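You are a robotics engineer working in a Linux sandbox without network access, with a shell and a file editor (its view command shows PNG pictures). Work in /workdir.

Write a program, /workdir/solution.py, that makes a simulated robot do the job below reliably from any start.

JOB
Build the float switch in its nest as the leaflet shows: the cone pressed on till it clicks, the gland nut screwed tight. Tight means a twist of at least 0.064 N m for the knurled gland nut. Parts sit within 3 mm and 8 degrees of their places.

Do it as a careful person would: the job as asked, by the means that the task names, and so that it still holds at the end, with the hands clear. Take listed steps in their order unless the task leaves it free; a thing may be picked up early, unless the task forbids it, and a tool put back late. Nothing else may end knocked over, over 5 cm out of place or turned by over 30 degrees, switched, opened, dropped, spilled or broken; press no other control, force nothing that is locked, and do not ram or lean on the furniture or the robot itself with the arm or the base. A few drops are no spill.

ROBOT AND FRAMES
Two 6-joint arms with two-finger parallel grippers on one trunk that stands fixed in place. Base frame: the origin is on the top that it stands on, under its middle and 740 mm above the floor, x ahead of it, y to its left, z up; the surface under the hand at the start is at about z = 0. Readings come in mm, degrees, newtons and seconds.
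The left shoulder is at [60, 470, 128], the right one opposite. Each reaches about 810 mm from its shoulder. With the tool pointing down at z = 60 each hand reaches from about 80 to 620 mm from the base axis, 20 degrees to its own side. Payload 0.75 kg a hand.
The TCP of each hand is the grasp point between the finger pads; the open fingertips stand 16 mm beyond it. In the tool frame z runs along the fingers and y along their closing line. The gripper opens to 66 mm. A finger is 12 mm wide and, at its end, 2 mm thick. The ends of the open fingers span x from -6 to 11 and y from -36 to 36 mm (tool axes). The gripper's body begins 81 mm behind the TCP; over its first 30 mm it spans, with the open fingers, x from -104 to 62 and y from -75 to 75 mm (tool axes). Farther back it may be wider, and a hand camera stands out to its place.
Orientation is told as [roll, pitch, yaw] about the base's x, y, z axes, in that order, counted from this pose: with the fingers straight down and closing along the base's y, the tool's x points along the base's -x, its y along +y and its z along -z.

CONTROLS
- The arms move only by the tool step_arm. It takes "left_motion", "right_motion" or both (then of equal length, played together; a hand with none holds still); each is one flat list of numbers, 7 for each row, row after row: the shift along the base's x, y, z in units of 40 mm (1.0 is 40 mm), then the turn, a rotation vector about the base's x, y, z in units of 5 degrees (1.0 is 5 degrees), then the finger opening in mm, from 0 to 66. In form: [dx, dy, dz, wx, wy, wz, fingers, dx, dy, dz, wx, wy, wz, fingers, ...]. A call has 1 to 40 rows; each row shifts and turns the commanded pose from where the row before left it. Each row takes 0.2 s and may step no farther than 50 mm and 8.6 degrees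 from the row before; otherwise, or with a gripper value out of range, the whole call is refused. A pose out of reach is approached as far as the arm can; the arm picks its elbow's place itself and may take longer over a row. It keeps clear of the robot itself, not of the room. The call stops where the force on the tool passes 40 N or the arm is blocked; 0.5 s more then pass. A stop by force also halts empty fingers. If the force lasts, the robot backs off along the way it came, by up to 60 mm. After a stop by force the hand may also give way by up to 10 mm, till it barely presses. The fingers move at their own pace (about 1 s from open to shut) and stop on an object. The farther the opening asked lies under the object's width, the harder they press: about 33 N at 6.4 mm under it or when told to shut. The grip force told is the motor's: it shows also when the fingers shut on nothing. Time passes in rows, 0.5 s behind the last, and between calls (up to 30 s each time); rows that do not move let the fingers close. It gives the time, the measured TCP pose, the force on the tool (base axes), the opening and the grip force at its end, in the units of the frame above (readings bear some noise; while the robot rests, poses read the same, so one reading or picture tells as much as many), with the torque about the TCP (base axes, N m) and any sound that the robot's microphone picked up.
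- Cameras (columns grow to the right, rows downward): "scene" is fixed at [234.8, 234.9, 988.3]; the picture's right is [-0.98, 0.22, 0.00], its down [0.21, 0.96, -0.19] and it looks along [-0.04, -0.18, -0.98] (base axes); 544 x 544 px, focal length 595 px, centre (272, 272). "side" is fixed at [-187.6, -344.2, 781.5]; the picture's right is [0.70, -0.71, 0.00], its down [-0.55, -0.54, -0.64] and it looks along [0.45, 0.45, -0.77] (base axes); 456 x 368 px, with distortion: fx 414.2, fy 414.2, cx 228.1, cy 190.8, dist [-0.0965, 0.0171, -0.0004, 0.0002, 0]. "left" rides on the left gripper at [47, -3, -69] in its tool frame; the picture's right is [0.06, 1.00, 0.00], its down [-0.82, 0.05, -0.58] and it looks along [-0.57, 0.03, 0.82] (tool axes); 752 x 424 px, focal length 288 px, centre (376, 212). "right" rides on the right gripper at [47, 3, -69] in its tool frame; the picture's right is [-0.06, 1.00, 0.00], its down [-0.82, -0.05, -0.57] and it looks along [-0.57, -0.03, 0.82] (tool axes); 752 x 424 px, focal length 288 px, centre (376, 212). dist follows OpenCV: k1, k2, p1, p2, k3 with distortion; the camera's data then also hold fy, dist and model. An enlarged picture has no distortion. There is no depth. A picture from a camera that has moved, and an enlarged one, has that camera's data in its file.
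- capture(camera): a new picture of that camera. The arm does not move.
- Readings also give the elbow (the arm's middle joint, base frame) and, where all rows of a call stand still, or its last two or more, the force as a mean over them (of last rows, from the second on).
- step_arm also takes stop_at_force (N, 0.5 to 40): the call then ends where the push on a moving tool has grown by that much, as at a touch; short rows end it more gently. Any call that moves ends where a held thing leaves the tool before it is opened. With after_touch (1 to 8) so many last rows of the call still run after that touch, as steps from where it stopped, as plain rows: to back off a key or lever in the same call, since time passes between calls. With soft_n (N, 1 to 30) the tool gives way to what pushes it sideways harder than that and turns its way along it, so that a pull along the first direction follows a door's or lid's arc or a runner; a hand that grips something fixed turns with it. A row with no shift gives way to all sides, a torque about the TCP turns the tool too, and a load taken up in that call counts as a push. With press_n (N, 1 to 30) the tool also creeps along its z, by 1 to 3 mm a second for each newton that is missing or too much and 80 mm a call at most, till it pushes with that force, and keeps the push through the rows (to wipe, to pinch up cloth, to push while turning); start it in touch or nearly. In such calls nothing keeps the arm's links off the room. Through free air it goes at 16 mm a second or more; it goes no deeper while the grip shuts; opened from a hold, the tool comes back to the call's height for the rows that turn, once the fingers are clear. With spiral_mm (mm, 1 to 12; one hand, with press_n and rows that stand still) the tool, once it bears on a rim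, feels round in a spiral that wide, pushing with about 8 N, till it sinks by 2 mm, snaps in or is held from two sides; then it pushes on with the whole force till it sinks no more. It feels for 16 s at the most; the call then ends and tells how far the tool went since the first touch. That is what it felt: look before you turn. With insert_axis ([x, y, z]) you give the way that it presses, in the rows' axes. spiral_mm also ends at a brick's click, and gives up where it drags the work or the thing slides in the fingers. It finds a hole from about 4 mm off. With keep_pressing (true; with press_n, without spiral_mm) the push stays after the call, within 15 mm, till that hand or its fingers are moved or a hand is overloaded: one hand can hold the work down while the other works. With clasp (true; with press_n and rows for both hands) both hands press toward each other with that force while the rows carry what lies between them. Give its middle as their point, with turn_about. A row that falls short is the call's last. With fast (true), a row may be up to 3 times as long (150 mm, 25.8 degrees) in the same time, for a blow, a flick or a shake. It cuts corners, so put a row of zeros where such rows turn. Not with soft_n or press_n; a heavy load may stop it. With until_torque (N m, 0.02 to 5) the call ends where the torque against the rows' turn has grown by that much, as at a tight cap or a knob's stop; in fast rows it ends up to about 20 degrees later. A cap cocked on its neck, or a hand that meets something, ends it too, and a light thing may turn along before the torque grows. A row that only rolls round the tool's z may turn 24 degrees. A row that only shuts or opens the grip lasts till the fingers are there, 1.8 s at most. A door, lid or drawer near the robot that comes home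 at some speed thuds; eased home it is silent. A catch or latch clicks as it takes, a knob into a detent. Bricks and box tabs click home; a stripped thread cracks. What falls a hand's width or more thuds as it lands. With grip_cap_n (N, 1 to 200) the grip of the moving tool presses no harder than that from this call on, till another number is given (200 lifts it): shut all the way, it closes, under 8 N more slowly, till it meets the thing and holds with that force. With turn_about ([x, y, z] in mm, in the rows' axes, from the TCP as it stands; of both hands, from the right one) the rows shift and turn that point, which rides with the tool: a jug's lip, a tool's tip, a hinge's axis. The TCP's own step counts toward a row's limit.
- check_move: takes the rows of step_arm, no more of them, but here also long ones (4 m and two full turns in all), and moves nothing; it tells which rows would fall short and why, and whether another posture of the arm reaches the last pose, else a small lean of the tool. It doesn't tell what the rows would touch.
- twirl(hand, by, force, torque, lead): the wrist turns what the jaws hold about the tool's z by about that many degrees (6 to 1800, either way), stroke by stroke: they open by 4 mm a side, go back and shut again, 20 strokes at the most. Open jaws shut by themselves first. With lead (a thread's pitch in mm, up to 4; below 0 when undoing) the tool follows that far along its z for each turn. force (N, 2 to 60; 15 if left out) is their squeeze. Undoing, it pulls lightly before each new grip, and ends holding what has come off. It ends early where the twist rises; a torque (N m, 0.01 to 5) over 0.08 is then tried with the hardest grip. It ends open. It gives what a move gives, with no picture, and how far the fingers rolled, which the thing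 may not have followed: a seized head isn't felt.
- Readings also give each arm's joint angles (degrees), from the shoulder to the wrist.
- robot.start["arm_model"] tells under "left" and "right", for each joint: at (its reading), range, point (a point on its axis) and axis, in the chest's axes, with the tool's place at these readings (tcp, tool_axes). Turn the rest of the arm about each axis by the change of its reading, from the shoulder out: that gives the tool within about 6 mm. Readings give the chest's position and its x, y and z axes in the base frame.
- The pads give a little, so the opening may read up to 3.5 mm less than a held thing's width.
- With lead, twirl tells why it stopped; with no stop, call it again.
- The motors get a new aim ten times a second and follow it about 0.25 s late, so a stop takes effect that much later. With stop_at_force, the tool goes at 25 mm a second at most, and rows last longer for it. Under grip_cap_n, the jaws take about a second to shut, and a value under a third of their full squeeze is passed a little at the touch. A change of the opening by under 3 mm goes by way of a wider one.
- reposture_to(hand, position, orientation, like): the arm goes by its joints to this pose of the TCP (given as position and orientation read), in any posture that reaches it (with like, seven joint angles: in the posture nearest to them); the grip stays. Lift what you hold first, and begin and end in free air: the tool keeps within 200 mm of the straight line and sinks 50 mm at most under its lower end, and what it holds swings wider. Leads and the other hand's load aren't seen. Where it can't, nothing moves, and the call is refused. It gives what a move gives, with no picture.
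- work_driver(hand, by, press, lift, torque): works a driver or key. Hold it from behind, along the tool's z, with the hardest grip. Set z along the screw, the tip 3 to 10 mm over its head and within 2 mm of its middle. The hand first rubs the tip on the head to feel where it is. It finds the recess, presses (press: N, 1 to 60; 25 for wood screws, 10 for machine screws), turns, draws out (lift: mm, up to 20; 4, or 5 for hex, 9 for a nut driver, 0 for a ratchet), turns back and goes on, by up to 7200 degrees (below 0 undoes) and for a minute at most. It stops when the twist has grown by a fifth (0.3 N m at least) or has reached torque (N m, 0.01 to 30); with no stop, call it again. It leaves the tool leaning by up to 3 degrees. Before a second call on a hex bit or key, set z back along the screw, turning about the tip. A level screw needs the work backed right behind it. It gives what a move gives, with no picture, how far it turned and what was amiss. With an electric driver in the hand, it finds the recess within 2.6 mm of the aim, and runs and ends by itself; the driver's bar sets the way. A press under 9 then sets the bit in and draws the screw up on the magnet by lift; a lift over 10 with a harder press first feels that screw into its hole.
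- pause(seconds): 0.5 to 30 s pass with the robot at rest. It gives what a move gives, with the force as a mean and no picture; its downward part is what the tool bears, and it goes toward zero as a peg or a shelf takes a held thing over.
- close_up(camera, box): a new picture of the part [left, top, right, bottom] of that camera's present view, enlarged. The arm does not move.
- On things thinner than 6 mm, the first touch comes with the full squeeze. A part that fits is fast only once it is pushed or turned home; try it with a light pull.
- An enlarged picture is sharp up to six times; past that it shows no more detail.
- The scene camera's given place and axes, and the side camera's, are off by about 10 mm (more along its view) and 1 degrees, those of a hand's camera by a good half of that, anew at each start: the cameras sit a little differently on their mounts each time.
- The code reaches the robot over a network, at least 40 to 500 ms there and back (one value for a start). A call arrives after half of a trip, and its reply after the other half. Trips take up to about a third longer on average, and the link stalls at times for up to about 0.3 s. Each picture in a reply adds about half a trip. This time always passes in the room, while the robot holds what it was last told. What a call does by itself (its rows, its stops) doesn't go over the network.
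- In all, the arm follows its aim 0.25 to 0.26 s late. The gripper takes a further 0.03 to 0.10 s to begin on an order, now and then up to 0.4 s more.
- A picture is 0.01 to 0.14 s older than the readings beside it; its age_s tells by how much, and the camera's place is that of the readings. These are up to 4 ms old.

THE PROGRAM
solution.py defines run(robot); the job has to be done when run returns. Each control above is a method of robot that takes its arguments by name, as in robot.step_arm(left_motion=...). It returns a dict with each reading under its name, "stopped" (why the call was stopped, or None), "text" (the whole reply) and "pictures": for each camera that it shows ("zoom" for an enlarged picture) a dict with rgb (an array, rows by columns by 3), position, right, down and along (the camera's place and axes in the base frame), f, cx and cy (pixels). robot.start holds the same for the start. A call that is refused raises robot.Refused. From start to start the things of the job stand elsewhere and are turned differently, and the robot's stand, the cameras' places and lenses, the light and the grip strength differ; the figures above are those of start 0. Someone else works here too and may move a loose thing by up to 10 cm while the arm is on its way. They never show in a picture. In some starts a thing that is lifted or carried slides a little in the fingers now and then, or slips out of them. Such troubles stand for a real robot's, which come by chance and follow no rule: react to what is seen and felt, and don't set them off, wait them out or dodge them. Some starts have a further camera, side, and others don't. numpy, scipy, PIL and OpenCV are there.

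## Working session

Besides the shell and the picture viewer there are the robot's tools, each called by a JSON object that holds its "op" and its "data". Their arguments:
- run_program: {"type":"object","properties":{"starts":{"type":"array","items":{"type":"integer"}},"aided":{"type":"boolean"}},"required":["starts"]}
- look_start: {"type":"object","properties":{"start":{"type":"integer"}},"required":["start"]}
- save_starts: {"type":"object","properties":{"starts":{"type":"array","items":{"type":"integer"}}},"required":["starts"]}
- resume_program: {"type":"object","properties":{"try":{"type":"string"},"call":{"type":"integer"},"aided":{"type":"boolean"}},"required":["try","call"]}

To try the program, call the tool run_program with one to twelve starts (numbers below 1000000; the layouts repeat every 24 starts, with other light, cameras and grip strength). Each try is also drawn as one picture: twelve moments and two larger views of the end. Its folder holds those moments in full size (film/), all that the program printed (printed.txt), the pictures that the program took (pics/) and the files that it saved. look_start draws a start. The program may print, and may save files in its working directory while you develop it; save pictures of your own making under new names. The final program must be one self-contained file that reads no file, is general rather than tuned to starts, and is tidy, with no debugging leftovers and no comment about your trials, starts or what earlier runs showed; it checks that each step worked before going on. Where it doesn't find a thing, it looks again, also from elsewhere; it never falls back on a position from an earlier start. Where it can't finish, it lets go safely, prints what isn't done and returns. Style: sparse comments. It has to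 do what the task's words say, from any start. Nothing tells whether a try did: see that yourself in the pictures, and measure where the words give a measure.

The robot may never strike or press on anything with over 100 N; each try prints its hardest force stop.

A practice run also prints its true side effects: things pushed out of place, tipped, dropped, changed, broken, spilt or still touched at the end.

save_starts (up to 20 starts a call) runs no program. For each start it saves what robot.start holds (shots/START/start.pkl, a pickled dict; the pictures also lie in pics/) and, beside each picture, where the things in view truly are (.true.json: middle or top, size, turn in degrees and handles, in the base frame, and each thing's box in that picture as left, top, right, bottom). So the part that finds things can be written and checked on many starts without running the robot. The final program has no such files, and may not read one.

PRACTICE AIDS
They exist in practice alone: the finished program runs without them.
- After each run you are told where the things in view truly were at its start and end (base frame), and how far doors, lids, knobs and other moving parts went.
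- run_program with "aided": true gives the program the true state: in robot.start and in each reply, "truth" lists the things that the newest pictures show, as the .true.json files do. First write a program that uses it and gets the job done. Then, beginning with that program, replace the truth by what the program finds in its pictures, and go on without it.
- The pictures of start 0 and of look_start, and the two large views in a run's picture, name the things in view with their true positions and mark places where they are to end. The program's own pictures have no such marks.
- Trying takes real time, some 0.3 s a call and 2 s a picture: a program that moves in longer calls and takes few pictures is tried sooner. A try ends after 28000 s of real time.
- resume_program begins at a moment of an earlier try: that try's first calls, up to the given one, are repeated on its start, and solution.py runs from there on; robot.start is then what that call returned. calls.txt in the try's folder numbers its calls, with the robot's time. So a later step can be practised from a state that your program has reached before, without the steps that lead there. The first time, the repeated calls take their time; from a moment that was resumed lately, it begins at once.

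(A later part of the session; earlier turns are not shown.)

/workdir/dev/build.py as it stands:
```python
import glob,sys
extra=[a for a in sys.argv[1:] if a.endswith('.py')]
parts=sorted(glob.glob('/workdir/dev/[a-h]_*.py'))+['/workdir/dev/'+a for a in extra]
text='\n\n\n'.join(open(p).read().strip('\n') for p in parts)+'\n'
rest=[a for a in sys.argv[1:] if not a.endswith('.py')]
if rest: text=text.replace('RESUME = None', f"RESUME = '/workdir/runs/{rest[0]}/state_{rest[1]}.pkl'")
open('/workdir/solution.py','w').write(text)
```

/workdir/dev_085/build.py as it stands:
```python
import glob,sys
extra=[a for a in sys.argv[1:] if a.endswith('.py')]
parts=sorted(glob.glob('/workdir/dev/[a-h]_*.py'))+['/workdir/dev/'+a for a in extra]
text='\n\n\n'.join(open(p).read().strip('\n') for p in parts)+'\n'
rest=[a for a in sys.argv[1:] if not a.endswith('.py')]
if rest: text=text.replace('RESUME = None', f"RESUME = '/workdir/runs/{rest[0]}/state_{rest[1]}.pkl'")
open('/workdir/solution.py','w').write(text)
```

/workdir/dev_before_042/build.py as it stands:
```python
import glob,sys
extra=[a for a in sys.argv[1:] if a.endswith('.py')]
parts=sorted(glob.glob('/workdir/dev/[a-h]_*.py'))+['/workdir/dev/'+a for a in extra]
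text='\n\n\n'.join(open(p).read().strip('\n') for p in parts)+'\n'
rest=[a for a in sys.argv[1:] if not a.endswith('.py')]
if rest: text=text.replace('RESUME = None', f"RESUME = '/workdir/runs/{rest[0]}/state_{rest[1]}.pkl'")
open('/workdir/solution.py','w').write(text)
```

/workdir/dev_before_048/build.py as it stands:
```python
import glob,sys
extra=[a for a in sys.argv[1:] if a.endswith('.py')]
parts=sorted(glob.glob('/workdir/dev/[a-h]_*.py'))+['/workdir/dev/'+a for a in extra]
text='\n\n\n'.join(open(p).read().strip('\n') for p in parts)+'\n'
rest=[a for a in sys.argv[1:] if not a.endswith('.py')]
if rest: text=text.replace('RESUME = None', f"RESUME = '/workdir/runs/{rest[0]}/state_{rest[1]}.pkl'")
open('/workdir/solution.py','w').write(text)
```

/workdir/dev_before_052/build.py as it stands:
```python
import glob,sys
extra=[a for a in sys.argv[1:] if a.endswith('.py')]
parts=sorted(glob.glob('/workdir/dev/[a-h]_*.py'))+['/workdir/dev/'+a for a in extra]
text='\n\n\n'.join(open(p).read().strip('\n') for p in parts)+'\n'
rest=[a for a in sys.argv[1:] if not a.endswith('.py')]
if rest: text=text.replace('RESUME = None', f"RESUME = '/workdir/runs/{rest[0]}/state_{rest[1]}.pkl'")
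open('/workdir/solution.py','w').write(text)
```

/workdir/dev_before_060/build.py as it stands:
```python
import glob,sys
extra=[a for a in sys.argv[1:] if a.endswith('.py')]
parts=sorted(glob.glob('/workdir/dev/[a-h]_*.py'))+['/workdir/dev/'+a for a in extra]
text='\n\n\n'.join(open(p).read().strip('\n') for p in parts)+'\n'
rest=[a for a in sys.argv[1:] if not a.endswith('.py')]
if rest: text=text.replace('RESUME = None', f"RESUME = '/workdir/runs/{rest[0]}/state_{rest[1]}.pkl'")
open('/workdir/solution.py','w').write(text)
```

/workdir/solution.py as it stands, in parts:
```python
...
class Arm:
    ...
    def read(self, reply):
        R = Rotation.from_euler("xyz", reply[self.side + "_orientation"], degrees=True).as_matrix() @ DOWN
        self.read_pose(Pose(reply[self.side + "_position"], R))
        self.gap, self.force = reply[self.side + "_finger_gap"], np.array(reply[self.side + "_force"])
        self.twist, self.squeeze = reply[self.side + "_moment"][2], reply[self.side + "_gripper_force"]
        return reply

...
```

{"op": "resume_program", "data": {"try": "075_start470", "call": 1}}

```text
start 470: the program ran to its end; ended at 169 s after 88 calls; force stops 0; side effects: none; picture: runs/093_start470/film.png
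truly, at the start (base frame, mm): float cup middle [285.0, 260.0, 25.0], turned 25.0 degrees; ball guide middle [179.0, 295.0, 25.0], turned -131.0 degrees; steel ball middle [232.0, 315.0, 10.0], turned -70.0 degrees; microswitch carrier middle [432.0, 295.0, 13.0], turned 115.0 degrees; float gasket middle [231.0, 66.0, 4.0], turned -146.0 degrees; float cone middle [129.0, -77.0, 30.0], turned 17.0 degrees; knurled gland nut middle [50.0, 114.0, 11.0], turned -27.0 degrees; ball rest middle [332.0, 403.0, 6.0], turned -135.0 degrees
truly, at the end (base frame, mm): float cup middle [198.0, 198.0, 33.0], turned 6.0 degrees; ball guide middle [179.0, 295.0, 25.0], turned -131.0 degrees; steel ball middle [232.0, 315.0, 10.0], turned -70.0 degrees; microswitch carrier middle [432.0, 295.0, 13.0], turned 115.0 degrees; float gasket middle [231.0, 66.0, 4.0], turned -146.0 degrees; float cone middle [129.0, -77.0, 30.0], turned 17.0 degrees; knurled gland nut middle [50.0, 114.0, 11.0], turned -27.0 degrees; ball rest middle [332.0, 403.0, 6.0], turned -135.0 degrees
```

```bash
cd /workdir; R=$(ls -d runs/* | tail -1); echo $R; sed -n '/^== (cup)/,$p' $R/log.txt | grep -v "^travel\|^   >>" | cut -c1-170 | head -70
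```

```text
runs/093_start470
== (cup) #54 t105
   [29] nest sup 0.63 n 285 loc 0.00 at [198.16 196.56  -0.35] tilt [0.1  0.03] yaw 45
landmark(left, ., cup, [198.8  196.65   8.  ]) -> [198.19 196.57   7.7 ]  #56(+0) t107
   [30] cup sup 0.63 n 673 loc 0.00 at [191.13 207.09  18.  ] tilt [ 13.4  -20.58] yaw 73
   [31] nest sup 0.62 n 266 loc 0.00 at [199.01 196.87  -0.66] tilt [0.19 0.11] yaw 45
landmark(left, ., cup, [198.8  196.65   8.  ]) -> [199.07 196.9    7.44]  #58(+0) t114
   [32] cup sup 0.64 n 674 loc 0.00 at [192.42 206.85  18.22] tilt [ 13.45 -20.73] yaw 66
   [33] nest sup 0.73 n 288 loc 0.00 at [198.8  197.15  -0.16] tilt [ 0.27 -0.04] yaw 45
landmark(left, ., cup, [198.8  196.65   8.  ]) -> [198.89 197.14   7.86]  #60(+0) t120
   [34] cup sup 0.64 n 704 loc 0.00 at [191.88 207.8   18.24] tilt [ 13.74 -20.62] yaw 79
inspect(left, cup) -> False  #60(+6) t120
choose(cup, [191.79 207.31  18.37], True) -> ((left, 5.24, 0.00), 32.33)  #60(+0) t120
   [35] nest sup 0.77 n 213 loc 0.93 at [199.2  196.03  -0.25] tilt [ 0.27 -0.25] yaw 45
settle([201.89 191.91  87.44], 2.00) -> None miss [-0.5   0.78  0.59] [-0.11 -0.03 -0.31] #64(+2) t136
   [36] nest sup 0.73 n 197 loc 0.95 at [199.19 196.32  -0.11] tilt [ 0.15 -0.21] yaw 45
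settle([201.87 192.11  84.55], 1.20) -> None miss [-1.14  0.05 -0.39] [-0.24 -0.09 -0.43] #66(+1) t137
settle([201.87 192.11  68.55], 0.90) -> None miss [-0.05 -0.18  0.49] [-0.51 -0.2   0.11] #69(+2) t140
set_fingers(0) -> None gap 51.3 sq 27.5 F [-3.7  6.8 -0.8] z 67.8 #70(+1) t141
grasp(left, cup, [192.01 207.08  18.28], 25) -> None  #71(+2) t143
pick(cup) -> True gap 51.3 offsets [-0.16  0.47  0.35 -1.36 -1.54  2.23] #71(+11) t143
== (left) #71 t143
   [37] cup sup 0.70 n 661 loc 0.00 at [12.28  0.32 51.37] tilt [-18.89  -0.45] yaw 43
   [37] nest sup 0.75 n 224 loc 0.00 at [199.49 196.57  -0.59] tilt [ 0.05 -0.1 ] yaw 45
landmark(left, ., cup, [198.73 196.64   8.  ]) -> [199.51 196.54   7.5 ]  #73(+0) t148
settle([196.81 201.15  92.05], 1.50, [12.28  0.32 51.37], 4) -> None miss [-0.46 -0.86  1.18] [-0.05  0.05 -0.05] #74(+1) t149
settle([196.81 201.15  74.85], 1.00, [12.28  0.32 51.37], 2) -> None miss [-0.03 -0.05  0.11] [-0.08 -0.25 -0.03] #76(+2) t152
   [38] cup sup 0.72 n 625 loc 0.00 at [12.27  0.32 51.36] tilt [-18.86  -0.48] yaw 43
   [38] nest sup 0.73 n 262 loc 0.00 at [199.84 196.16  -0.38] tilt [0.15 0.09] yaw 45
landmark(left, ., cup, [199.51 196.54   7.5 ]) -> [199.89 196.19   7.68]  #77(+0) t152
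settle([197.23 200.79  75.01], 0.45, [12.27  0.32 51.36], 2.50) -> None miss [ 0.3  -0.17  0.69] [-0.15 -0.27 -0.  ] #78(+1) t153
line_up(left, [199.51 196.54   7.5 ]) -> [199.89 196.19   7.68] gap 51.3 F [-4.6  6.6 -1.9] foot [199.59 196.35  21.79] tilt [ 0.27 -0.15] #78(+5) t153
   [39] cup sup 0.73 n 499 loc 0.00 at [11.85  0.34 50.62] tilt [-17.78  -0.49] yaw 43
insert(left, [199.89 196.19   7.68]) -> True gap 51.3 F [1.4 0.4 9.5] foot [199.08 195.73   8.95] tilt [-0.43  0.97] #83(+5) t158
set_fingers(57.10) -> None gap 57.4 sq 0.1 F [ 0.9  0.7 -1.5] z 60.6 #84(+1) t161
   [40] nest sup 0.76 n 239 loc 0.00 at [198.65 196.64  -0.16] tilt [0.13 0.08] yaw 45
landmark(left, ., cup, [198.73 196.64   8.  ]) -> [198.69 196.67   7.86]  #87(+0) t165
   [41] cup sup 0.64 n 552 loc 0.00 at [198.67 196.12   8.63] tilt [ 0.14 -0.22] yaw 62
inspect(left, cup) -> True  #87(+2) t165
fit_in(left) -> None  #87(+16) t165
add(cup) -> None  #87(+33) t165
```

```bash
cd /workdir; python3 dev/build.py; awk 'length>120' solution.py; grep -n "pickle\|open(\|imwrite\|truth\|RESUME" solution.py; python3 -c "import ast;ast.parse(open('solution.py').read())"; cp solution.py plain_094.py; rm -rf dev_094; cp -r dev dev_094; md5sum solution.py; diff plain_085.py solution.py
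```

```text
1456f50bc22811b8b97ae6d6dd7819b5  solution.py
927a928,929
>         if opening and abs(self.gap - opening) > 1:  # they may still be on their way
>             self.send(self.still(2))
1208c1210
<         least = {"nest": 0.25, "nut": 0.11, "ball": 0.11}.get(kind(name), 0.15)
---
>         least = {"nest": 0.25, "nut": 0.11, "ball": 0.11, "cup": 0.1}.get(kind(name), 0.15)
1364c1366
<     return pointing_down(place.p + UP * tips, yaw, lean) @ Pose((0 if name == "nut" else -1.5, 0, -16))
---
>     return pointing_down(place(UP * tips), yaw, lean) @ Pose((0 if name == "nut" else -1.5, 0, -16))
1372c1374,1375
<         self.carried, self.clicked, self.turned = None, False, 0.0
---
>         self.carried = self.suspect = None  # the part last taken to its seat, and the one to look for there first
>         self.clicked, self.turned = False, 0.0
1503a1507
>                 self.suspect = self.carried
1529d1532
<         goal, axis = grip_pose(name, place, yaw, lean), UP
1531,1534c1534,1538
<             flat = place = upright(place.p, place.yaw)
<             if len(self.tried) > 1 and part.height > 40:
<                 place = self.sight_lean(arm, name, flat)
<                 goal, axis = place @ flat.inv() @ goal, place.R[:, 2]
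---
>             place = upright(place.p, place.yaw)
>         goal, axis = grip_pose(name, place, yaw, lean), UP
>         if name not in bench.built and len(self.tried) > 1 and part.height > 40:
>             flat, place = place, self.sight_lean(arm, name, place)
>             goal, axis = place @ flat.inv() @ goal, place.R[:, 2]
1547c1551
<         return found.pose if found.support > 0.48 and 6 * DEG < tilt_of(found.pose.R) < 25 * DEG else flat
---
>         return found.pose if found.support > 0.48 and 6 * DEG < tilt_of(found.pose.R) < 36 * DEG else flat
1615c1619
<         part = PARTS[arm.held]
---
>         name, part = arm.held, PARTS[arm.held]
1619,1620c1623,1636
<         arm.held = None
<         arm.straight(arm.pose.shifted(UP * (part.height - part.tips + 20)), 6)
---
>         arm.held, clear = None, arm.pose.shifted(UP * (part.height - part.tips + 20))
>         if name == "guide":
>             self.leave_cup(arm)
>         arm.straight(clear, 6)
> 
>     def leave_cup(self, arm):
>         """Lifts the fingers just over the cup's rim. If they can't open there, the cup came along and is put back."""
>         start, width = arm.pose, PARTS["guide"].width
>         arm.straight(start.shifted(UP * 11), 4)
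>         arm.set_fingers(width + 11)
>         caught = arm.gap < width + 8
>         if caught:
>             arm.straight(start, 3)
>         arm.set_fingers(width + (1.4 if caught else 4.5))
1759c1775
<         self.carried, arm.heard = name, False
---
>         self.carried, self.suspect, arm.heard = name, name, False
1809a1826
>         self.take(arm)
1968c1985
<         if not (self.carried == name and self.bench.missing(name) and self.inspect(self.arm, name)):
---
>         if not (self.suspect == name and self.bench.missing(name) and self.inspect(self.arm, name)):
1973c1990
<             self.carried = None
---
>             self.suspect = None
```

{"op": "run_program", "data": {"starts": [494,495,496,497,498,499,500,501,502,503,504,505]}}

```text
start 494: the program ran to its end; ended at 569 s after 356 calls; force stops 0; side effects: none; picture: runs/094_start494/film.png
truly, at the start (base frame, mm): float cup middle [285.0, 260.0, 25.0], turned 25.0 degrees; ball guide middle [179.0, 295.0, 25.0], turned -131.0 degrees; steel ball middle [232.0, 315.0, 10.0], turned -70.0 degrees; microswitch carrier middle [432.0, 295.0, 13.0], turned 115.0 degrees; float gasket middle [231.0, 66.0, 4.0], turned -146.0 degrees; float cone middle [129.0, -77.0, 30.0], turned 17.0 degrees; knurled gland nut middle [50.0, 114.0, 11.0], turned -27.0 degrees; leaflet middle [419.0, -11.0, 133.0], turned -136.0 degrees; ball rest middle [332.0, 403.0, 6.0], turned -135.0 degrees
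truly, at the end (base frame, mm): float cup middle [198.0, 198.0, 33.0], turned -7.0 degrees; ball guide middle [198.0, 197.0, 36.0], turned -153.0 degrees; microswitch carrier middle [198.0, 197.0, 66.0], turned 46.0 degrees; float gasket middle [198.0, 198.0, 46.0], turned -166.0 degrees; float cone middle [198.0, 198.0, 80.0], turned 19.0 degrees; knurled gland nut middle [198.0, 198.0, 111.0], turned -15.0 degrees; ball rest middle [332.0, 403.0, 6.0], turned -135.0 degrees

start 495: the program ran to its end; ended at 581 s after 350 calls; force stops 0; side effects: none; picture: runs/094_start495/film.png
truly, at the start (base frame, mm): float cup middle [85.0, -72.0, 25.0], turned 126.0 degrees; ball guide middle [-29.0, -82.0, 25.0], turned -73.0 degrees; steel ball middle [133.0, -219.0, 10.0], turned 127.0 degrees; microswitch carrier middle [233.0, 54.0, 13.0], turned 109.0 degrees; float gasket middle [362.0, 219.0, 4.0], turned 34.0 degrees; float cone middle [227.0, 221.0, 30.0], turned -110.0 degrees; knurled gland nut middle [178.0, 112.0, 11.0], turned -160.0 degrees; ball rest middle [21.0, -191.0, 6.0], turned 45.0 degrees; leaflet middle [-72.0, 202.0, 133.0], turned 49.0 degrees
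truly, at the end (base frame, mm): float cup middle [155.0, 14.0, 33.0], turned 102.0 degrees; ball guide middle [155.0, 14.0, 36.0], turned -98.0 degrees; steel ball middle [154.0, 15.0, 21.0], turned 124.0 degrees; microswitch carrier middle [154.0, 14.0, 66.0], turned -133.0 degrees; float gasket middle [155.0, 15.0, 46.0], turned 71.0 degrees; float cone middle [155.0, 14.0, 80.0], turned -146.0 degrees; knurled gland nut middle [155.0, 14.0, 111.0], turned 174.0 degrees; leaflet middle [-72.0, 202.0, 133.0], turned 49.0 degrees

start 496: the program ran to its end; ended at 631 s after 375 calls; force stops 0; side effects: none; picture: runs/094_start496/film.png
truly, at the start (base frame, mm): float cup middle [155.0, -76.0, 25.0], turned -41.0 degrees; ball guide middle [-36.0, -226.0, 25.0], turned 136.0 degrees; steel ball middle [40.0, -91.0, 10.0], turned -3.0 degrees; microswitch carrier middle [183.0, -301.0, 13.0], turned -25.0 degrees; float gasket middle [74.0, 219.0, 4.0], turned 102.0 degrees; float cone middle [135.0, 309.0, 30.0], turned 11.0 degrees; knurled gland nut middle [20.0, 141.0, 11.0], turned 65.0 degrees; ball rest middle [150.0, -220.0, 6.0], turned 90.0 degrees
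truly, at the end (base frame, mm): float cup middle [99.0, 20.0, 33.0], turned -11.0 degrees; ball guide middle [100.0, 20.0, 36.0], turned 68.0 degrees; steel ball middle [99.0, 20.0, 21.0], turned 137.0 degrees; microswitch carrier middle [99.0, 20.0, 66.0], turned -93.0 degrees; float gasket middle [99.0, 20.0, 46.0], turned 94.0 degrees; float cone middle [99.0, 20.0, 80.0], turned -29.0 degrees; knurled gland nut middle [99.0, 20.0, 111.0], turned 55.0 degrees; ball rest middle [150.0, -220.0, 6.0], turned 90.0 degrees

start 497: the program ran to its end; ended at 645 s after 394 calls; force stops 0; side effects: none; picture: runs/094_start497/film.png
truly, at the start (base frame, mm): float cup middle [69.0, -173.0, 25.0], turned -7.0 degrees; ball guide middle [-72.0, -262.0, 25.0], turned 162.0 degrees; steel ball middle [170.0, -220.0, 10.0], turned 122.0 degrees; microswitch carrier middle [53.0, -293.0, 13.0], turned 158.0 degrees; float gasket middle [198.0, 250.0, 4.0], turned 50.0 degrees; float cone middle [15.0, 198.0, 30.0], turned 57.0 degrees; knurled gland nut middle [172.0, 143.0, 11.0], turned -127.0 degrees; ball rest middle [150.0, -320.0, 6.0], turned 90.0 degrees
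truly, at the end (base frame, mm): float cup middle [100.0, -80.0, 33.0], turned -87.0 degrees; ball guide middle [99.0, -81.0, 36.0], turned 103.0 degrees; steel ball middle [99.0, -81.0, 21.0], turned 32.0 degrees; microswitch carrier middle [99.0, -81.0, 66.0], turned 89.0 degrees; float gasket middle [99.0, -80.0, 46.0], turned -51.0 degrees; float cone middle [100.0, -80.0, 80.0], turned 78.0 degrees; knurled gland nut middle [100.0, -80.0, 111.0], turned -157.0 degrees; ball rest middle [150.0, -320.0, 6.0], turned 90.0 degrees

start 498: the program ran to its end; ended at 610 s after 385 calls; force stops 0; side effects: none; picture: runs/094_start498/film.png
truly, at the start (base frame, mm): float cup middle [244.0, -20.0, 25.0], turned -177.0 degrees; ball guide middle [96.0, -155.0, 25.0], turned -39.0 degrees; steel ball middle [334.0, -233.0, 10.0], turned -161.0 degrees; microswitch carrier middle [175.0, -115.0, 13.0], turned -137.0 degrees; float gasket middle [92.0, 92.0, 4.0], turned 58.0 degrees; float cone middle [66.0, 285.0, 30.0], turned -119.0 degrees; knurled gland nut middle [235.0, 176.0, 11.0], turned -27.0 degrees; ball rest middle [150.0, -270.0, 6.0], turned 90.0 degrees
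truly, at the end (base frame, mm): float cup middle [99.0, -29.0, 33.0], turned 81.0 degrees; ball guide middle [100.0, -29.0, 36.0], turned -109.0 degrees; steel ball middle [100.0, -29.0, 21.0], turned -163.0 degrees; microswitch carrier middle [100.0, -30.0, 66.0], turned -95.0 degrees; float gasket middle [99.0, -29.0, 46.0], turned -27.0 degrees; float cone middle [99.0, -29.0, 80.0], turned -142.0 degrees; knurled gland nut middle [99.0, -29.0, 111.0], turned -79.0 degrees; ball rest middle [150.0, -270.0, 6.0], turned 90.0 degrees
Mishap: the cup isn't where it was. Trying again.

start 499: the program ran to its end; ended at 633 s after 327 calls; force stops 0; side effects: none; picture: runs/094_start499/film.png
truly, at the start (base frame, mm): float cup middle [153.0, 262.0, 25.0], turned 130.0 degrees; ball guide middle [377.0, 226.0, 25.0], turned 151.0 degrees; steel ball middle [259.0, 285.0, 10.0], turned 78.0 degrees; microswitch carrier middle [195.0, 408.0, 13.0], turned -179.0 degrees; float gasket middle [74.0, 185.0, 4.0], turned 58.0 degrees; float cone middle [-24.0, 121.0, 30.0], turned -90.0 degrees; knurled gland nut middle [53.0, 84.0, 11.0], turned -19.0 degrees; ball rest middle [332.0, 403.0, 6.0], turned -135.0 degrees
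truly, at the end (base frame, mm): float cup middle [198.0, 198.0, 33.0], turned 113.0 degrees; ball guide middle [198.0, 199.0, 36.0], turned 103.0 degrees; steel ball middle [198.0, 199.0, 21.0], turned 41.0 degrees; microswitch carrier middle [198.0, 199.0, 66.0], turned 45.0 degrees; float gasket middle [198.0, 198.0, 46.0], turned 65.0 degrees; float cone middle [198.0, 198.0, 80.0], turned -70.0 degrees; knurled gland nut middle [198.0, 198.0, 111.0], turned -9.0 degrees; ball rest middle [332.0, 403.0, 6.0], turned -135.0 degrees

start 500: the program ran to its end; ended at 607 s after 390 calls; force stops 0; side effects: none; picture: runs/094_start500/film.png
truly, at the start (base frame, mm): float cup middle [400.0, 392.0, 25.0], turned -139.0 degrees; ball guide middle [208.0, 226.0, 25.0], turned -116.0 degrees; steel ball middle [384.0, 135.0, 10.0], turned 48.0 degrees; microswitch carrier middle [380.0, 200.0, 13.0], turned 28.0 degrees; float gasket middle [58.0, 108.0, 4.0], turned -97.0 degrees; float cone middle [-107.0, -45.0, 30.0], turned 77.0 degrees; knurled gland nut middle [126.0, 34.0, 11.0], turned -170.0 degrees; ball rest middle [332.0, 332.0, 6.0], turned -135.0 degrees; leaflet middle [293.0, -134.0, 133.0], turned -143.0 degrees
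truly, at the end (base frame, mm): float cup middle [197.0, 127.0, 33.0], turned 143.0 degrees; ball guide middle [197.0, 127.0, 36.0], turned -145.0 degrees; steel ball middle [197.0, 127.0, 21.0], turned 10.0 degrees; microswitch carrier middle [198.0, 127.0, 66.0], turned -133.0 degrees; float gasket middle [197.0, 127.0, 46.0], turned -94.0 degrees; float cone middle [197.0, 127.0, 80.0], turned 99.0 degrees; knurled gland nut middle [197.0, 127.0, 111.0], turned -178.0 degrees; ball rest middle [332.0, 332.0, 6.0], turned -135.0 degrees; leaflet middle [293.0, -134.0, 133.0], turned -143.0 degrees

start 501: the program ran to its end; ended at 573 s after 377 calls; force stops 0; side effects: none; picture: runs/094_start501/film.png
truly, at the start (base frame, mm): float cup middle [91.0, -166.0, 25.0], turned 92.0 degrees; ball guide middle [-34.0, -211.0, 25.0], turned 118.0 degrees; steel ball middle [22.0, -219.0, 10.0], turned -19.0 degrees; microswitch carrier middle [233.0, -183.0, 13.0], turned 164.0 degrees; float gasket middle [215.0, 35.0, 4.0], turned -77.0 degrees; float cone middle [20.0, 190.0, 30.0], turned -136.0 degrees; knurled gland nut middle [155.0, 125.0, 11.0], turned 105.0 degrees; ball rest middle [150.0, -270.0, 6.0], turned 90.0 degrees
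truly, at the end (base frame, mm): float cup middle [100.0, -30.0, 33.0], turned 24.0 degrees; ball guide middle [100.0, -29.0, 36.0], turned 92.0 degrees; steel ball middle [101.0, -30.0, 21.0], turned -77.0 degrees; microswitch carrier middle [101.0, -29.0, 66.0], turned 90.0 degrees; float gasket middle [100.0, -30.0, 46.0], turned -94.0 degrees; float cone middle [100.0, -30.0, 80.0], turned -164.0 degrees; knurled gland nut middle [100.0, -30.0, 111.0], turned 57.0 degrees; ball rest middle [150.0, -270.0, 6.0], turned 90.0 degrees

start 502: the program ran to its end; ended at 698 s after 427 calls; force stops 0; side effects: none; picture: runs/094_start502/film.png
truly, at the start (base frame, mm): float cup middle [6.0, -110.0, 25.0], turned -127.0 degrees; ball guide middle [-67.0, -146.0, 25.0], turned -96.0 degrees; steel ball middle [14.0, -201.0, 10.0], turned 5.0 degrees; microswitch carrier middle [-174.0, -160.0, 13.0], turned 14.0 degrees; float gasket middle [318.0, -38.0, 4.0], turned 56.0 degrees; float cone middle [419.0, 65.0, 30.0], turned 79.0 degrees; knurled gland nut middle [172.0, 222.0, 11.0], turned -7.0 degrees
truly, at the end (base frame, mm): float cup middle [84.0, -57.0, 33.0], turned -168.0 degrees; ball guide middle [84.0, -58.0, 36.0], turned 27.0 degrees; steel ball middle [84.0, -57.0, 21.0], turned -150.0 degrees; microswitch carrier middle [84.0, -57.0, 66.0], turned 39.0 degrees; float gasket middle [84.0, -57.0, 46.0], turned 49.0 degrees; float cone middle [84.0, -57.0, 80.0], turned -51.0 degrees; knurled gland nut middle [84.0, -57.0, 111.0], turned -51.0 degrees
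Mishap: the left hand has met something. Trying again.
The cone has slipped out of the fingers.

start 503: the program ran to its end; ended at 543 s after 339 calls; force stops 0; side effects: none; picture: runs/094_start503/film.png
truly, at the start (base frame, mm): float cup middle [110.0, -56.0, 25.0], turned 130.0 degrees; ball guide middle [161.0, 285.0, 25.0], turned -83.0 degrees; steel ball middle [192.0, -115.0, 10.0], turned -170.0 degrees; microswitch carrier middle [281.0, 21.0, 13.0], turned 50.0 degrees; float gasket middle [118.0, 161.0, 4.0], turned 167.0 degrees; float cone middle [264.0, 357.0, 30.0], turned 177.0 degrees; knurled gland nut middle [218.0, 149.0, 11.0], turned 64.0 degrees; ball rest middle [200.0, -170.0, 6.0], turned 90.0 degrees
truly, at the end (base frame, mm): float cup middle [150.0, 69.0, 33.0], turned 122.0 degrees; ball guide middle [150.0, 70.0, 36.0], turned -110.0 degrees; steel ball middle [150.0, 69.0, 21.0], turned 166.0 degrees; microswitch carrier middle [150.0, 70.0, 66.0], turned 88.0 degrees; float gasket middle [150.0, 69.0, 46.0], turned 156.0 degrees; float cone middle [150.0, 69.0, 80.0], turned 105.0 degrees; knurled gland nut middle [150.0, 69.0, 111.0], turned 32.0 degrees; ball rest middle [200.0, -170.0, 6.0], turned 90.0 degrees

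start 504: the program ran to its end; ended at 718 s after 386 calls; force stops 0; side effects: none; picture: runs/094_start504/film.png
truly, at the start (base frame, mm): float cup middle [230.0, -70.0, 25.0], turned -125.0 degrees; ball guide middle [137.0, 66.0, 25.0], turned 42.0 degrees; steel ball middle [304.0, -17.0, 10.0], turned 100.0 degrees; microswitch carrier middle [237.0, -256.0, 13.0], turned -131.0 degrees; float gasket middle [90.0, 181.0, 4.0], turned -6.0 degrees; float cone middle [-107.0, 162.0, 30.0], turned 99.0 degrees; knurled gland nut middle [98.0, -134.0, 11.0], turned -139.0 degrees; ball rest middle [332.0, -191.0, 6.0], turned 135.0 degrees; leaflet middle [-70.0, -174.0, 133.0], turned 134.0 degrees
truly, at the end (base frame, mm): float cup middle [127.0, -57.0, 33.0], turned -137.0 degrees; ball guide middle [126.0, -57.0, 36.0], turned 20.0 degrees; steel ball middle [126.0, -57.0, 21.0], turned 137.0 degrees; microswitch carrier middle [126.0, -57.0, 66.0], turned -48.0 degrees; float gasket middle [127.0, -56.0, 46.0], turned -29.0 degrees; float cone middle [127.0, -57.0, 80.0], turned 107.0 degrees; knurled gland nut middle [127.0, -57.0, 111.0], turned -100.0 degrees; ball rest middle [332.0, -191.0, 6.0], turned 135.0 degrees
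Mishap: the carrier isn't where it was. Trying again.

start 505: the program ran to its end; ended at 700 s after 408 calls; force stops 0; side effects: none; picture: runs/094_start505/film.png
truly, at the start (base frame, mm): float cup middle [312.0, -120.0, 25.0], turned -115.0 degrees; ball guide middle [218.0, -295.0, 25.0], turned -90.0 degrees; steel ball middle [87.0, -127.0, 10.0], turned -94.0 degrees; microswitch carrier middle [39.0, -233.0, 13.0], turned 100.0 degrees; float gasket middle [124.0, 298.0, 4.0], turned 115.0 degrees; float cone middle [166.0, 113.0, 30.0], turned -84.0 degrees; knurled gland nut middle [100.0, 93.0, 11.0], turned -48.0 degrees; ball rest middle [150.0, -270.0, 6.0], turned 90.0 degrees
truly, at the end (base frame, mm): float cup middle [101.0, -30.0, 33.0], turned -131.0 degrees; ball guide middle [100.0, -31.0, 36.0], turned -75.0 degrees; steel ball middle [100.0, -31.0, 21.0], turned -160.0 degrees; microswitch carrier middle [100.0, -31.0, 66.0], turned -90.0 degrees; float gasket middle [101.0, -30.0, 46.0], turned 89.0 degrees; float cone middle [101.0, -30.0, 80.0], turned -109.0 degrees; knurled gland nut middle [101.0, -30.0, 111.0], turned -93.0 degrees; ball rest middle [150.0, -270.0, 6.0], turned 90.0 degrees
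```

```bash
cd /workdir; md5sum solution.py plain_094.py; wc -l solution.py; ls runs | grep '^094' ; ls runs/094_start494; ls runs/094_start494/pics | head -100; cat runs/094_start494/printed.txt
```

```text
1456f50bc22811b8b97ae6d6dd7819b5  solution.py
1456f50bc22811b8b97ae6d6dd7819b5  plain_094.py
2020 solution.py
094_start494
094_start495
094_start496
094_start497
094_start498
094_start499
094_start500
094_start501
094_start502
094_start503
094_start504
094_start505
calls.txt
film
film.png
pics
printed.txt
solution.py
000_left.json
000_left.png
000_right.json
000_right.png
000_scene.json
000_scene.png
000_side.json
000_side.png
001_zoom.json
001_zoom.png
004_scene.json
004_scene.png
005_zoom.json
005_zoom.png
006_zoom.json
006_zoom.png
007_zoom.json
007_zoom.png
008_zoom.json
008_zoom.png
009_zoom.json
009_zoom.png
010_zoom.json
010_zoom.png
011_zoom.json
011_zoom.png
013_zoom.json
013_zoom.png
014_zoom.json
014_zoom.png
015_zoom.json
015_zoom.png
016_zoom.json
016_zoom.png
017_zoom.json
017_zoom.png
018_zoom.json
018_zoom.png
019_zoom.json
019_zoom.png
020_zoom.json
020_zoom.png
021_zoom.json
021_zoom.png
024_left.json
024_left.png
025_left.json
025_left.png
028_left.json
028_left.png
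029_zoom.json
029_zoom.png
032_left.json
032_left.png
033_zoom.json
033_zoom.png
038_right.json
038_right.png
039_right.json
039_right.png
042_right.json
042_right.png
043_zoom.json
043_zoom.png
047_right.json
047_right.png
048_zoom.json
048_zoom.png
053_zoom.json
053_zoom.png
055_zoom.json
055_zoom.png
065_zoom.json
065_zoom.png
069_zoom.json
069_zoom.png
080_left.json
080_left.png
084_zoom.json
084_zoom.png
087_zoom.json
087_zoom.png
090_zoom.json
090_zoom.png
099_zoom.json
099_zoom.png
103_zoom.json
103_zoom.png
107_zoom.json
107_zoom.png
116_zoom.json
116_zoom.png
118_zoom.json
118_zoom.png
121_zoom.json
121_zoom.png
129_zoom.json
129_zoom.png
135_zoom.json
135_zoom.png
```

```bash
cd /workdir; cat dev/ps.py; cat runs/094_start502/printed.txt
```

```text
import sys, cv2, numpy as np, glob, os
run, a, b = sys.argv[1], int(sys.argv[2]), int(sys.argv[3]); cols=int(sys.argv[4]) if len(sys.argv)>4 else 5; w=int(sys.argv[5]) if len(sys.argv)>5 else 240
fs=[f for f in sorted(glob.glob(f'/workdir/runs/{run}/pics/*.png')) if a<=int(os.path.basename(f).split('_')[0])<=b]
ims=[]
for f in fs:
    im=cv2.resize(cv2.imread(f),(w,w*9//16),interpolation=cv2.INTER_AREA); cv2.putText(im,os.path.basename(f)[:3],(5,18),0,.55,(0,255,255),2); ims.append(im)
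while len(ims)%cols: ims.append(ims[0]*0)
cv2.imwrite('/workdir/pics/a.png',np.vstack([np.hstack(ims[i:i+cols]) for i in range(0,len(ims),cols)])); print(len(fs))
Mishap: the left hand has met something. Trying again.
The cone has slipped out of the fingers.
```

```bash
cd /workdir; ls runs/094_start494/pics | grep png | tr '\n' ' '; echo; cat runs/094_start494/calls.txt | sed -n 100,175p | cut -c1-140
```

```text
000_left.png 000_right.png 000_scene.png 000_side.png 001_zoom.png 004_scene.png 005_zoom.png 006_zoom.png 007_zoom.png 008_zoom.png 009_zoom.png 010_zoom.png 011_zoom.png 013_zoom.png 014_zoom.png 015_zoom.png 016_zoom.png 017_zoom.png 018_zoom.png 019_zoom.png 020_zoom.png 021_zoom.png 024_left.png 025_left.png 028_left.png 029_zoom.png 032_left.png 033_zoom.png 038_right.png 039_right.png 042_right.png 043_zoom.png 047_right.png 048_zoom.png 053_zoom.png 055_zoom.png 065_zoom.png 069_zoom.png 080_left.png 084_zoom.png 087_zoom.png 090_zoom.png 099_zoom.png 103_zoom.png 107_zoom.png 116_zoom.png 118_zoom.png 121_zoom.png 129_zoom.png 135_zoom.png 142_zoom.png 145_zoom.png 148_zoom.png 156_zoom.png 160_zoom.png 166_zoom.png 171_zoom.png 175_zoom.png 178_zoom.png 186_zoom.png 191_zoom.png 200_left.png 202_zoom.png 207_zoom.png 211_zoom.png 226_left.png 231_zoom.png 235_zoom.png 239_zoom.png 246_zoom.png 253_zoom.png 261_zoom.png 266_zoom.png 269_zoom.png 271_zoom.png 283_zoom.png 288_zoom.png 299_zoom.png 303_zoom.png 307_zoom.png 397_zoom.png 
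100 163.4 s step_arm
101 163.5 s close_up
102 164.6 s step_arm
103 166.2 s step_arm
104 167.2 s step_arm
105 168.4 s step_arm
106 170.0 s step_arm
107 174.4 s step_arm
108 174.5 s close_up
109 175.6 s step_arm
110 176.5 s step_arm
111 177.7 s step_arm
112 178.7 s step_arm
113 178.8 s close_up
114 179.8 s step_arm
115 181.0 s step_arm
116 182.6 s step_arm
117 184.8 s step_arm
118 186.4 s step_arm
119 186.5 s close_up
120 194.5 s step_arm
121 194.6 s close_up
122 196.2 s step_arm
123 197.2 s step_arm
124 197.3 s close_up
125 198.4 s step_arm
126 200.2 s step_arm
127 201.2 s step_arm
128 202.9 s step_arm
129 204.5 s step_arm
130 209.6 s step_arm
131 209.7 s close_up
132 210.9 s step_arm
133 212.1 s step_arm
134 213.1 s step_arm
135 213.2 s close_up
136 214.5 s step_arm
137 216.2 s step_arm
138 217.6 s step_arm
139 218.9 s step_arm
140 220.2 s step_arm
141 220.2 s close_up
142 222.4 s step_arm
143 224.8 s step_arm
144 226.4 s step_arm
145 226.5 s close_up
146 235.5 s step_arm
147 236.7 s step_arm
148 236.8 s close_up
149 238.8 s step_arm
150 239.8 s step_arm
151 239.8 s close_up
152 241.1 s step_arm
153 242.2 s step_arm
154 243.2 s step_arm
155 244.9 s step_arm
156 246.5 s step_arm
157 250.9 s step_arm
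158 251.0 s close_up
159 252.4 s step_arm
160 253.4 s step_arm
161 254.9 s step_arm
162 255.9 s step_arm
163 256.0 s close_up
164 257.9 s step_arm
165 259.1 s step_arm
166 260.1 s step_arm
167 262.1 s step_arm
168 263.5 s step_arm
169 264.6 s step_arm
170 265.8 s step_arm
171 265.9 s capture
172 267.6 s step_arm
173 267.7 s close_up
174 270.0 s step_arm
175 271.0 s step_arm
```

View /workdir/runs/094_start494/film.png

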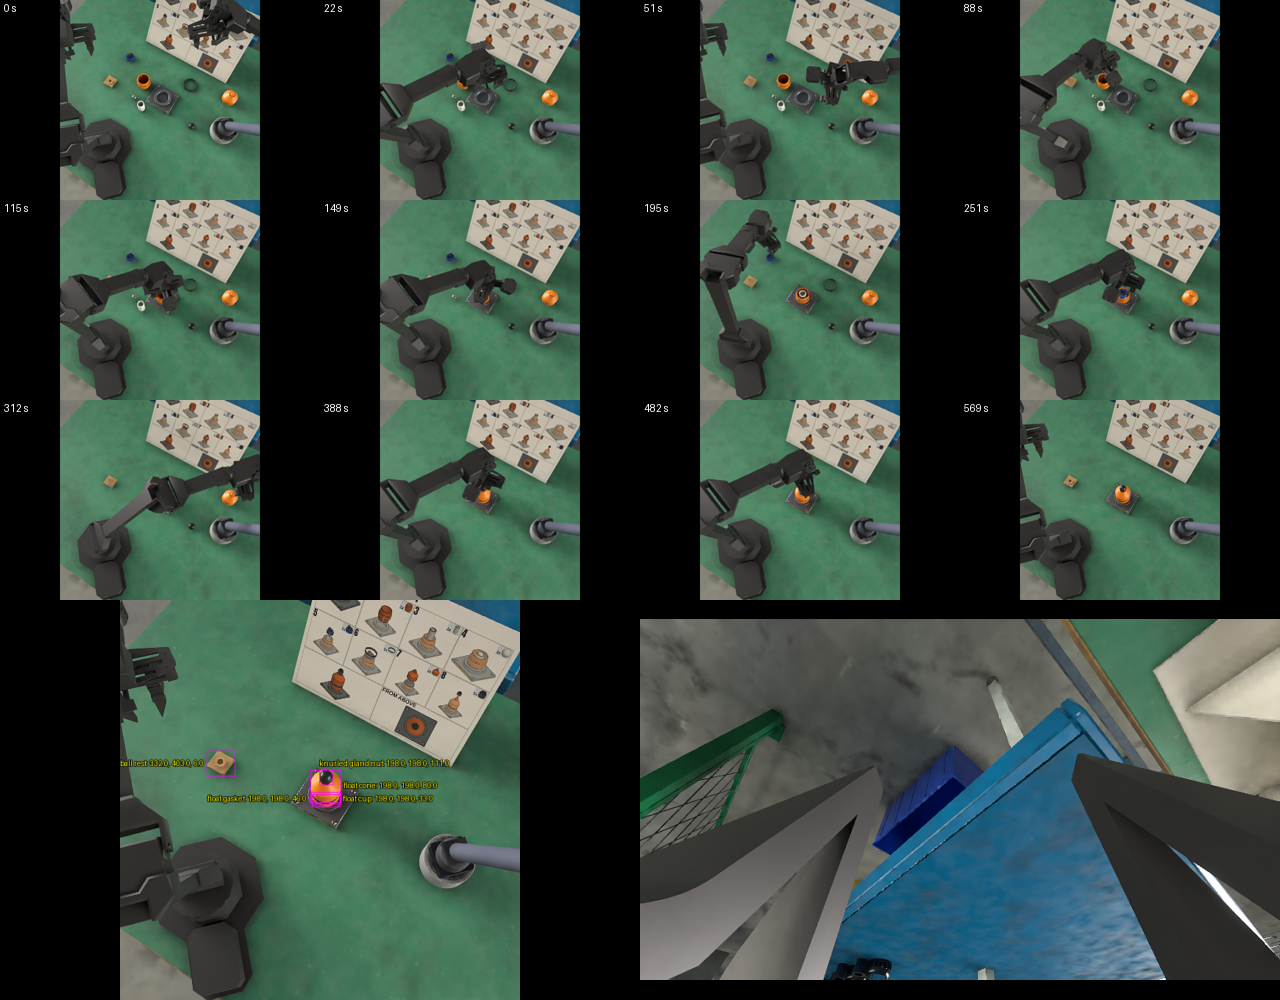

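```bash
cd /workdir; python3 dev/ps.py 094_start494 116 186 4 320
```

```text
15
```

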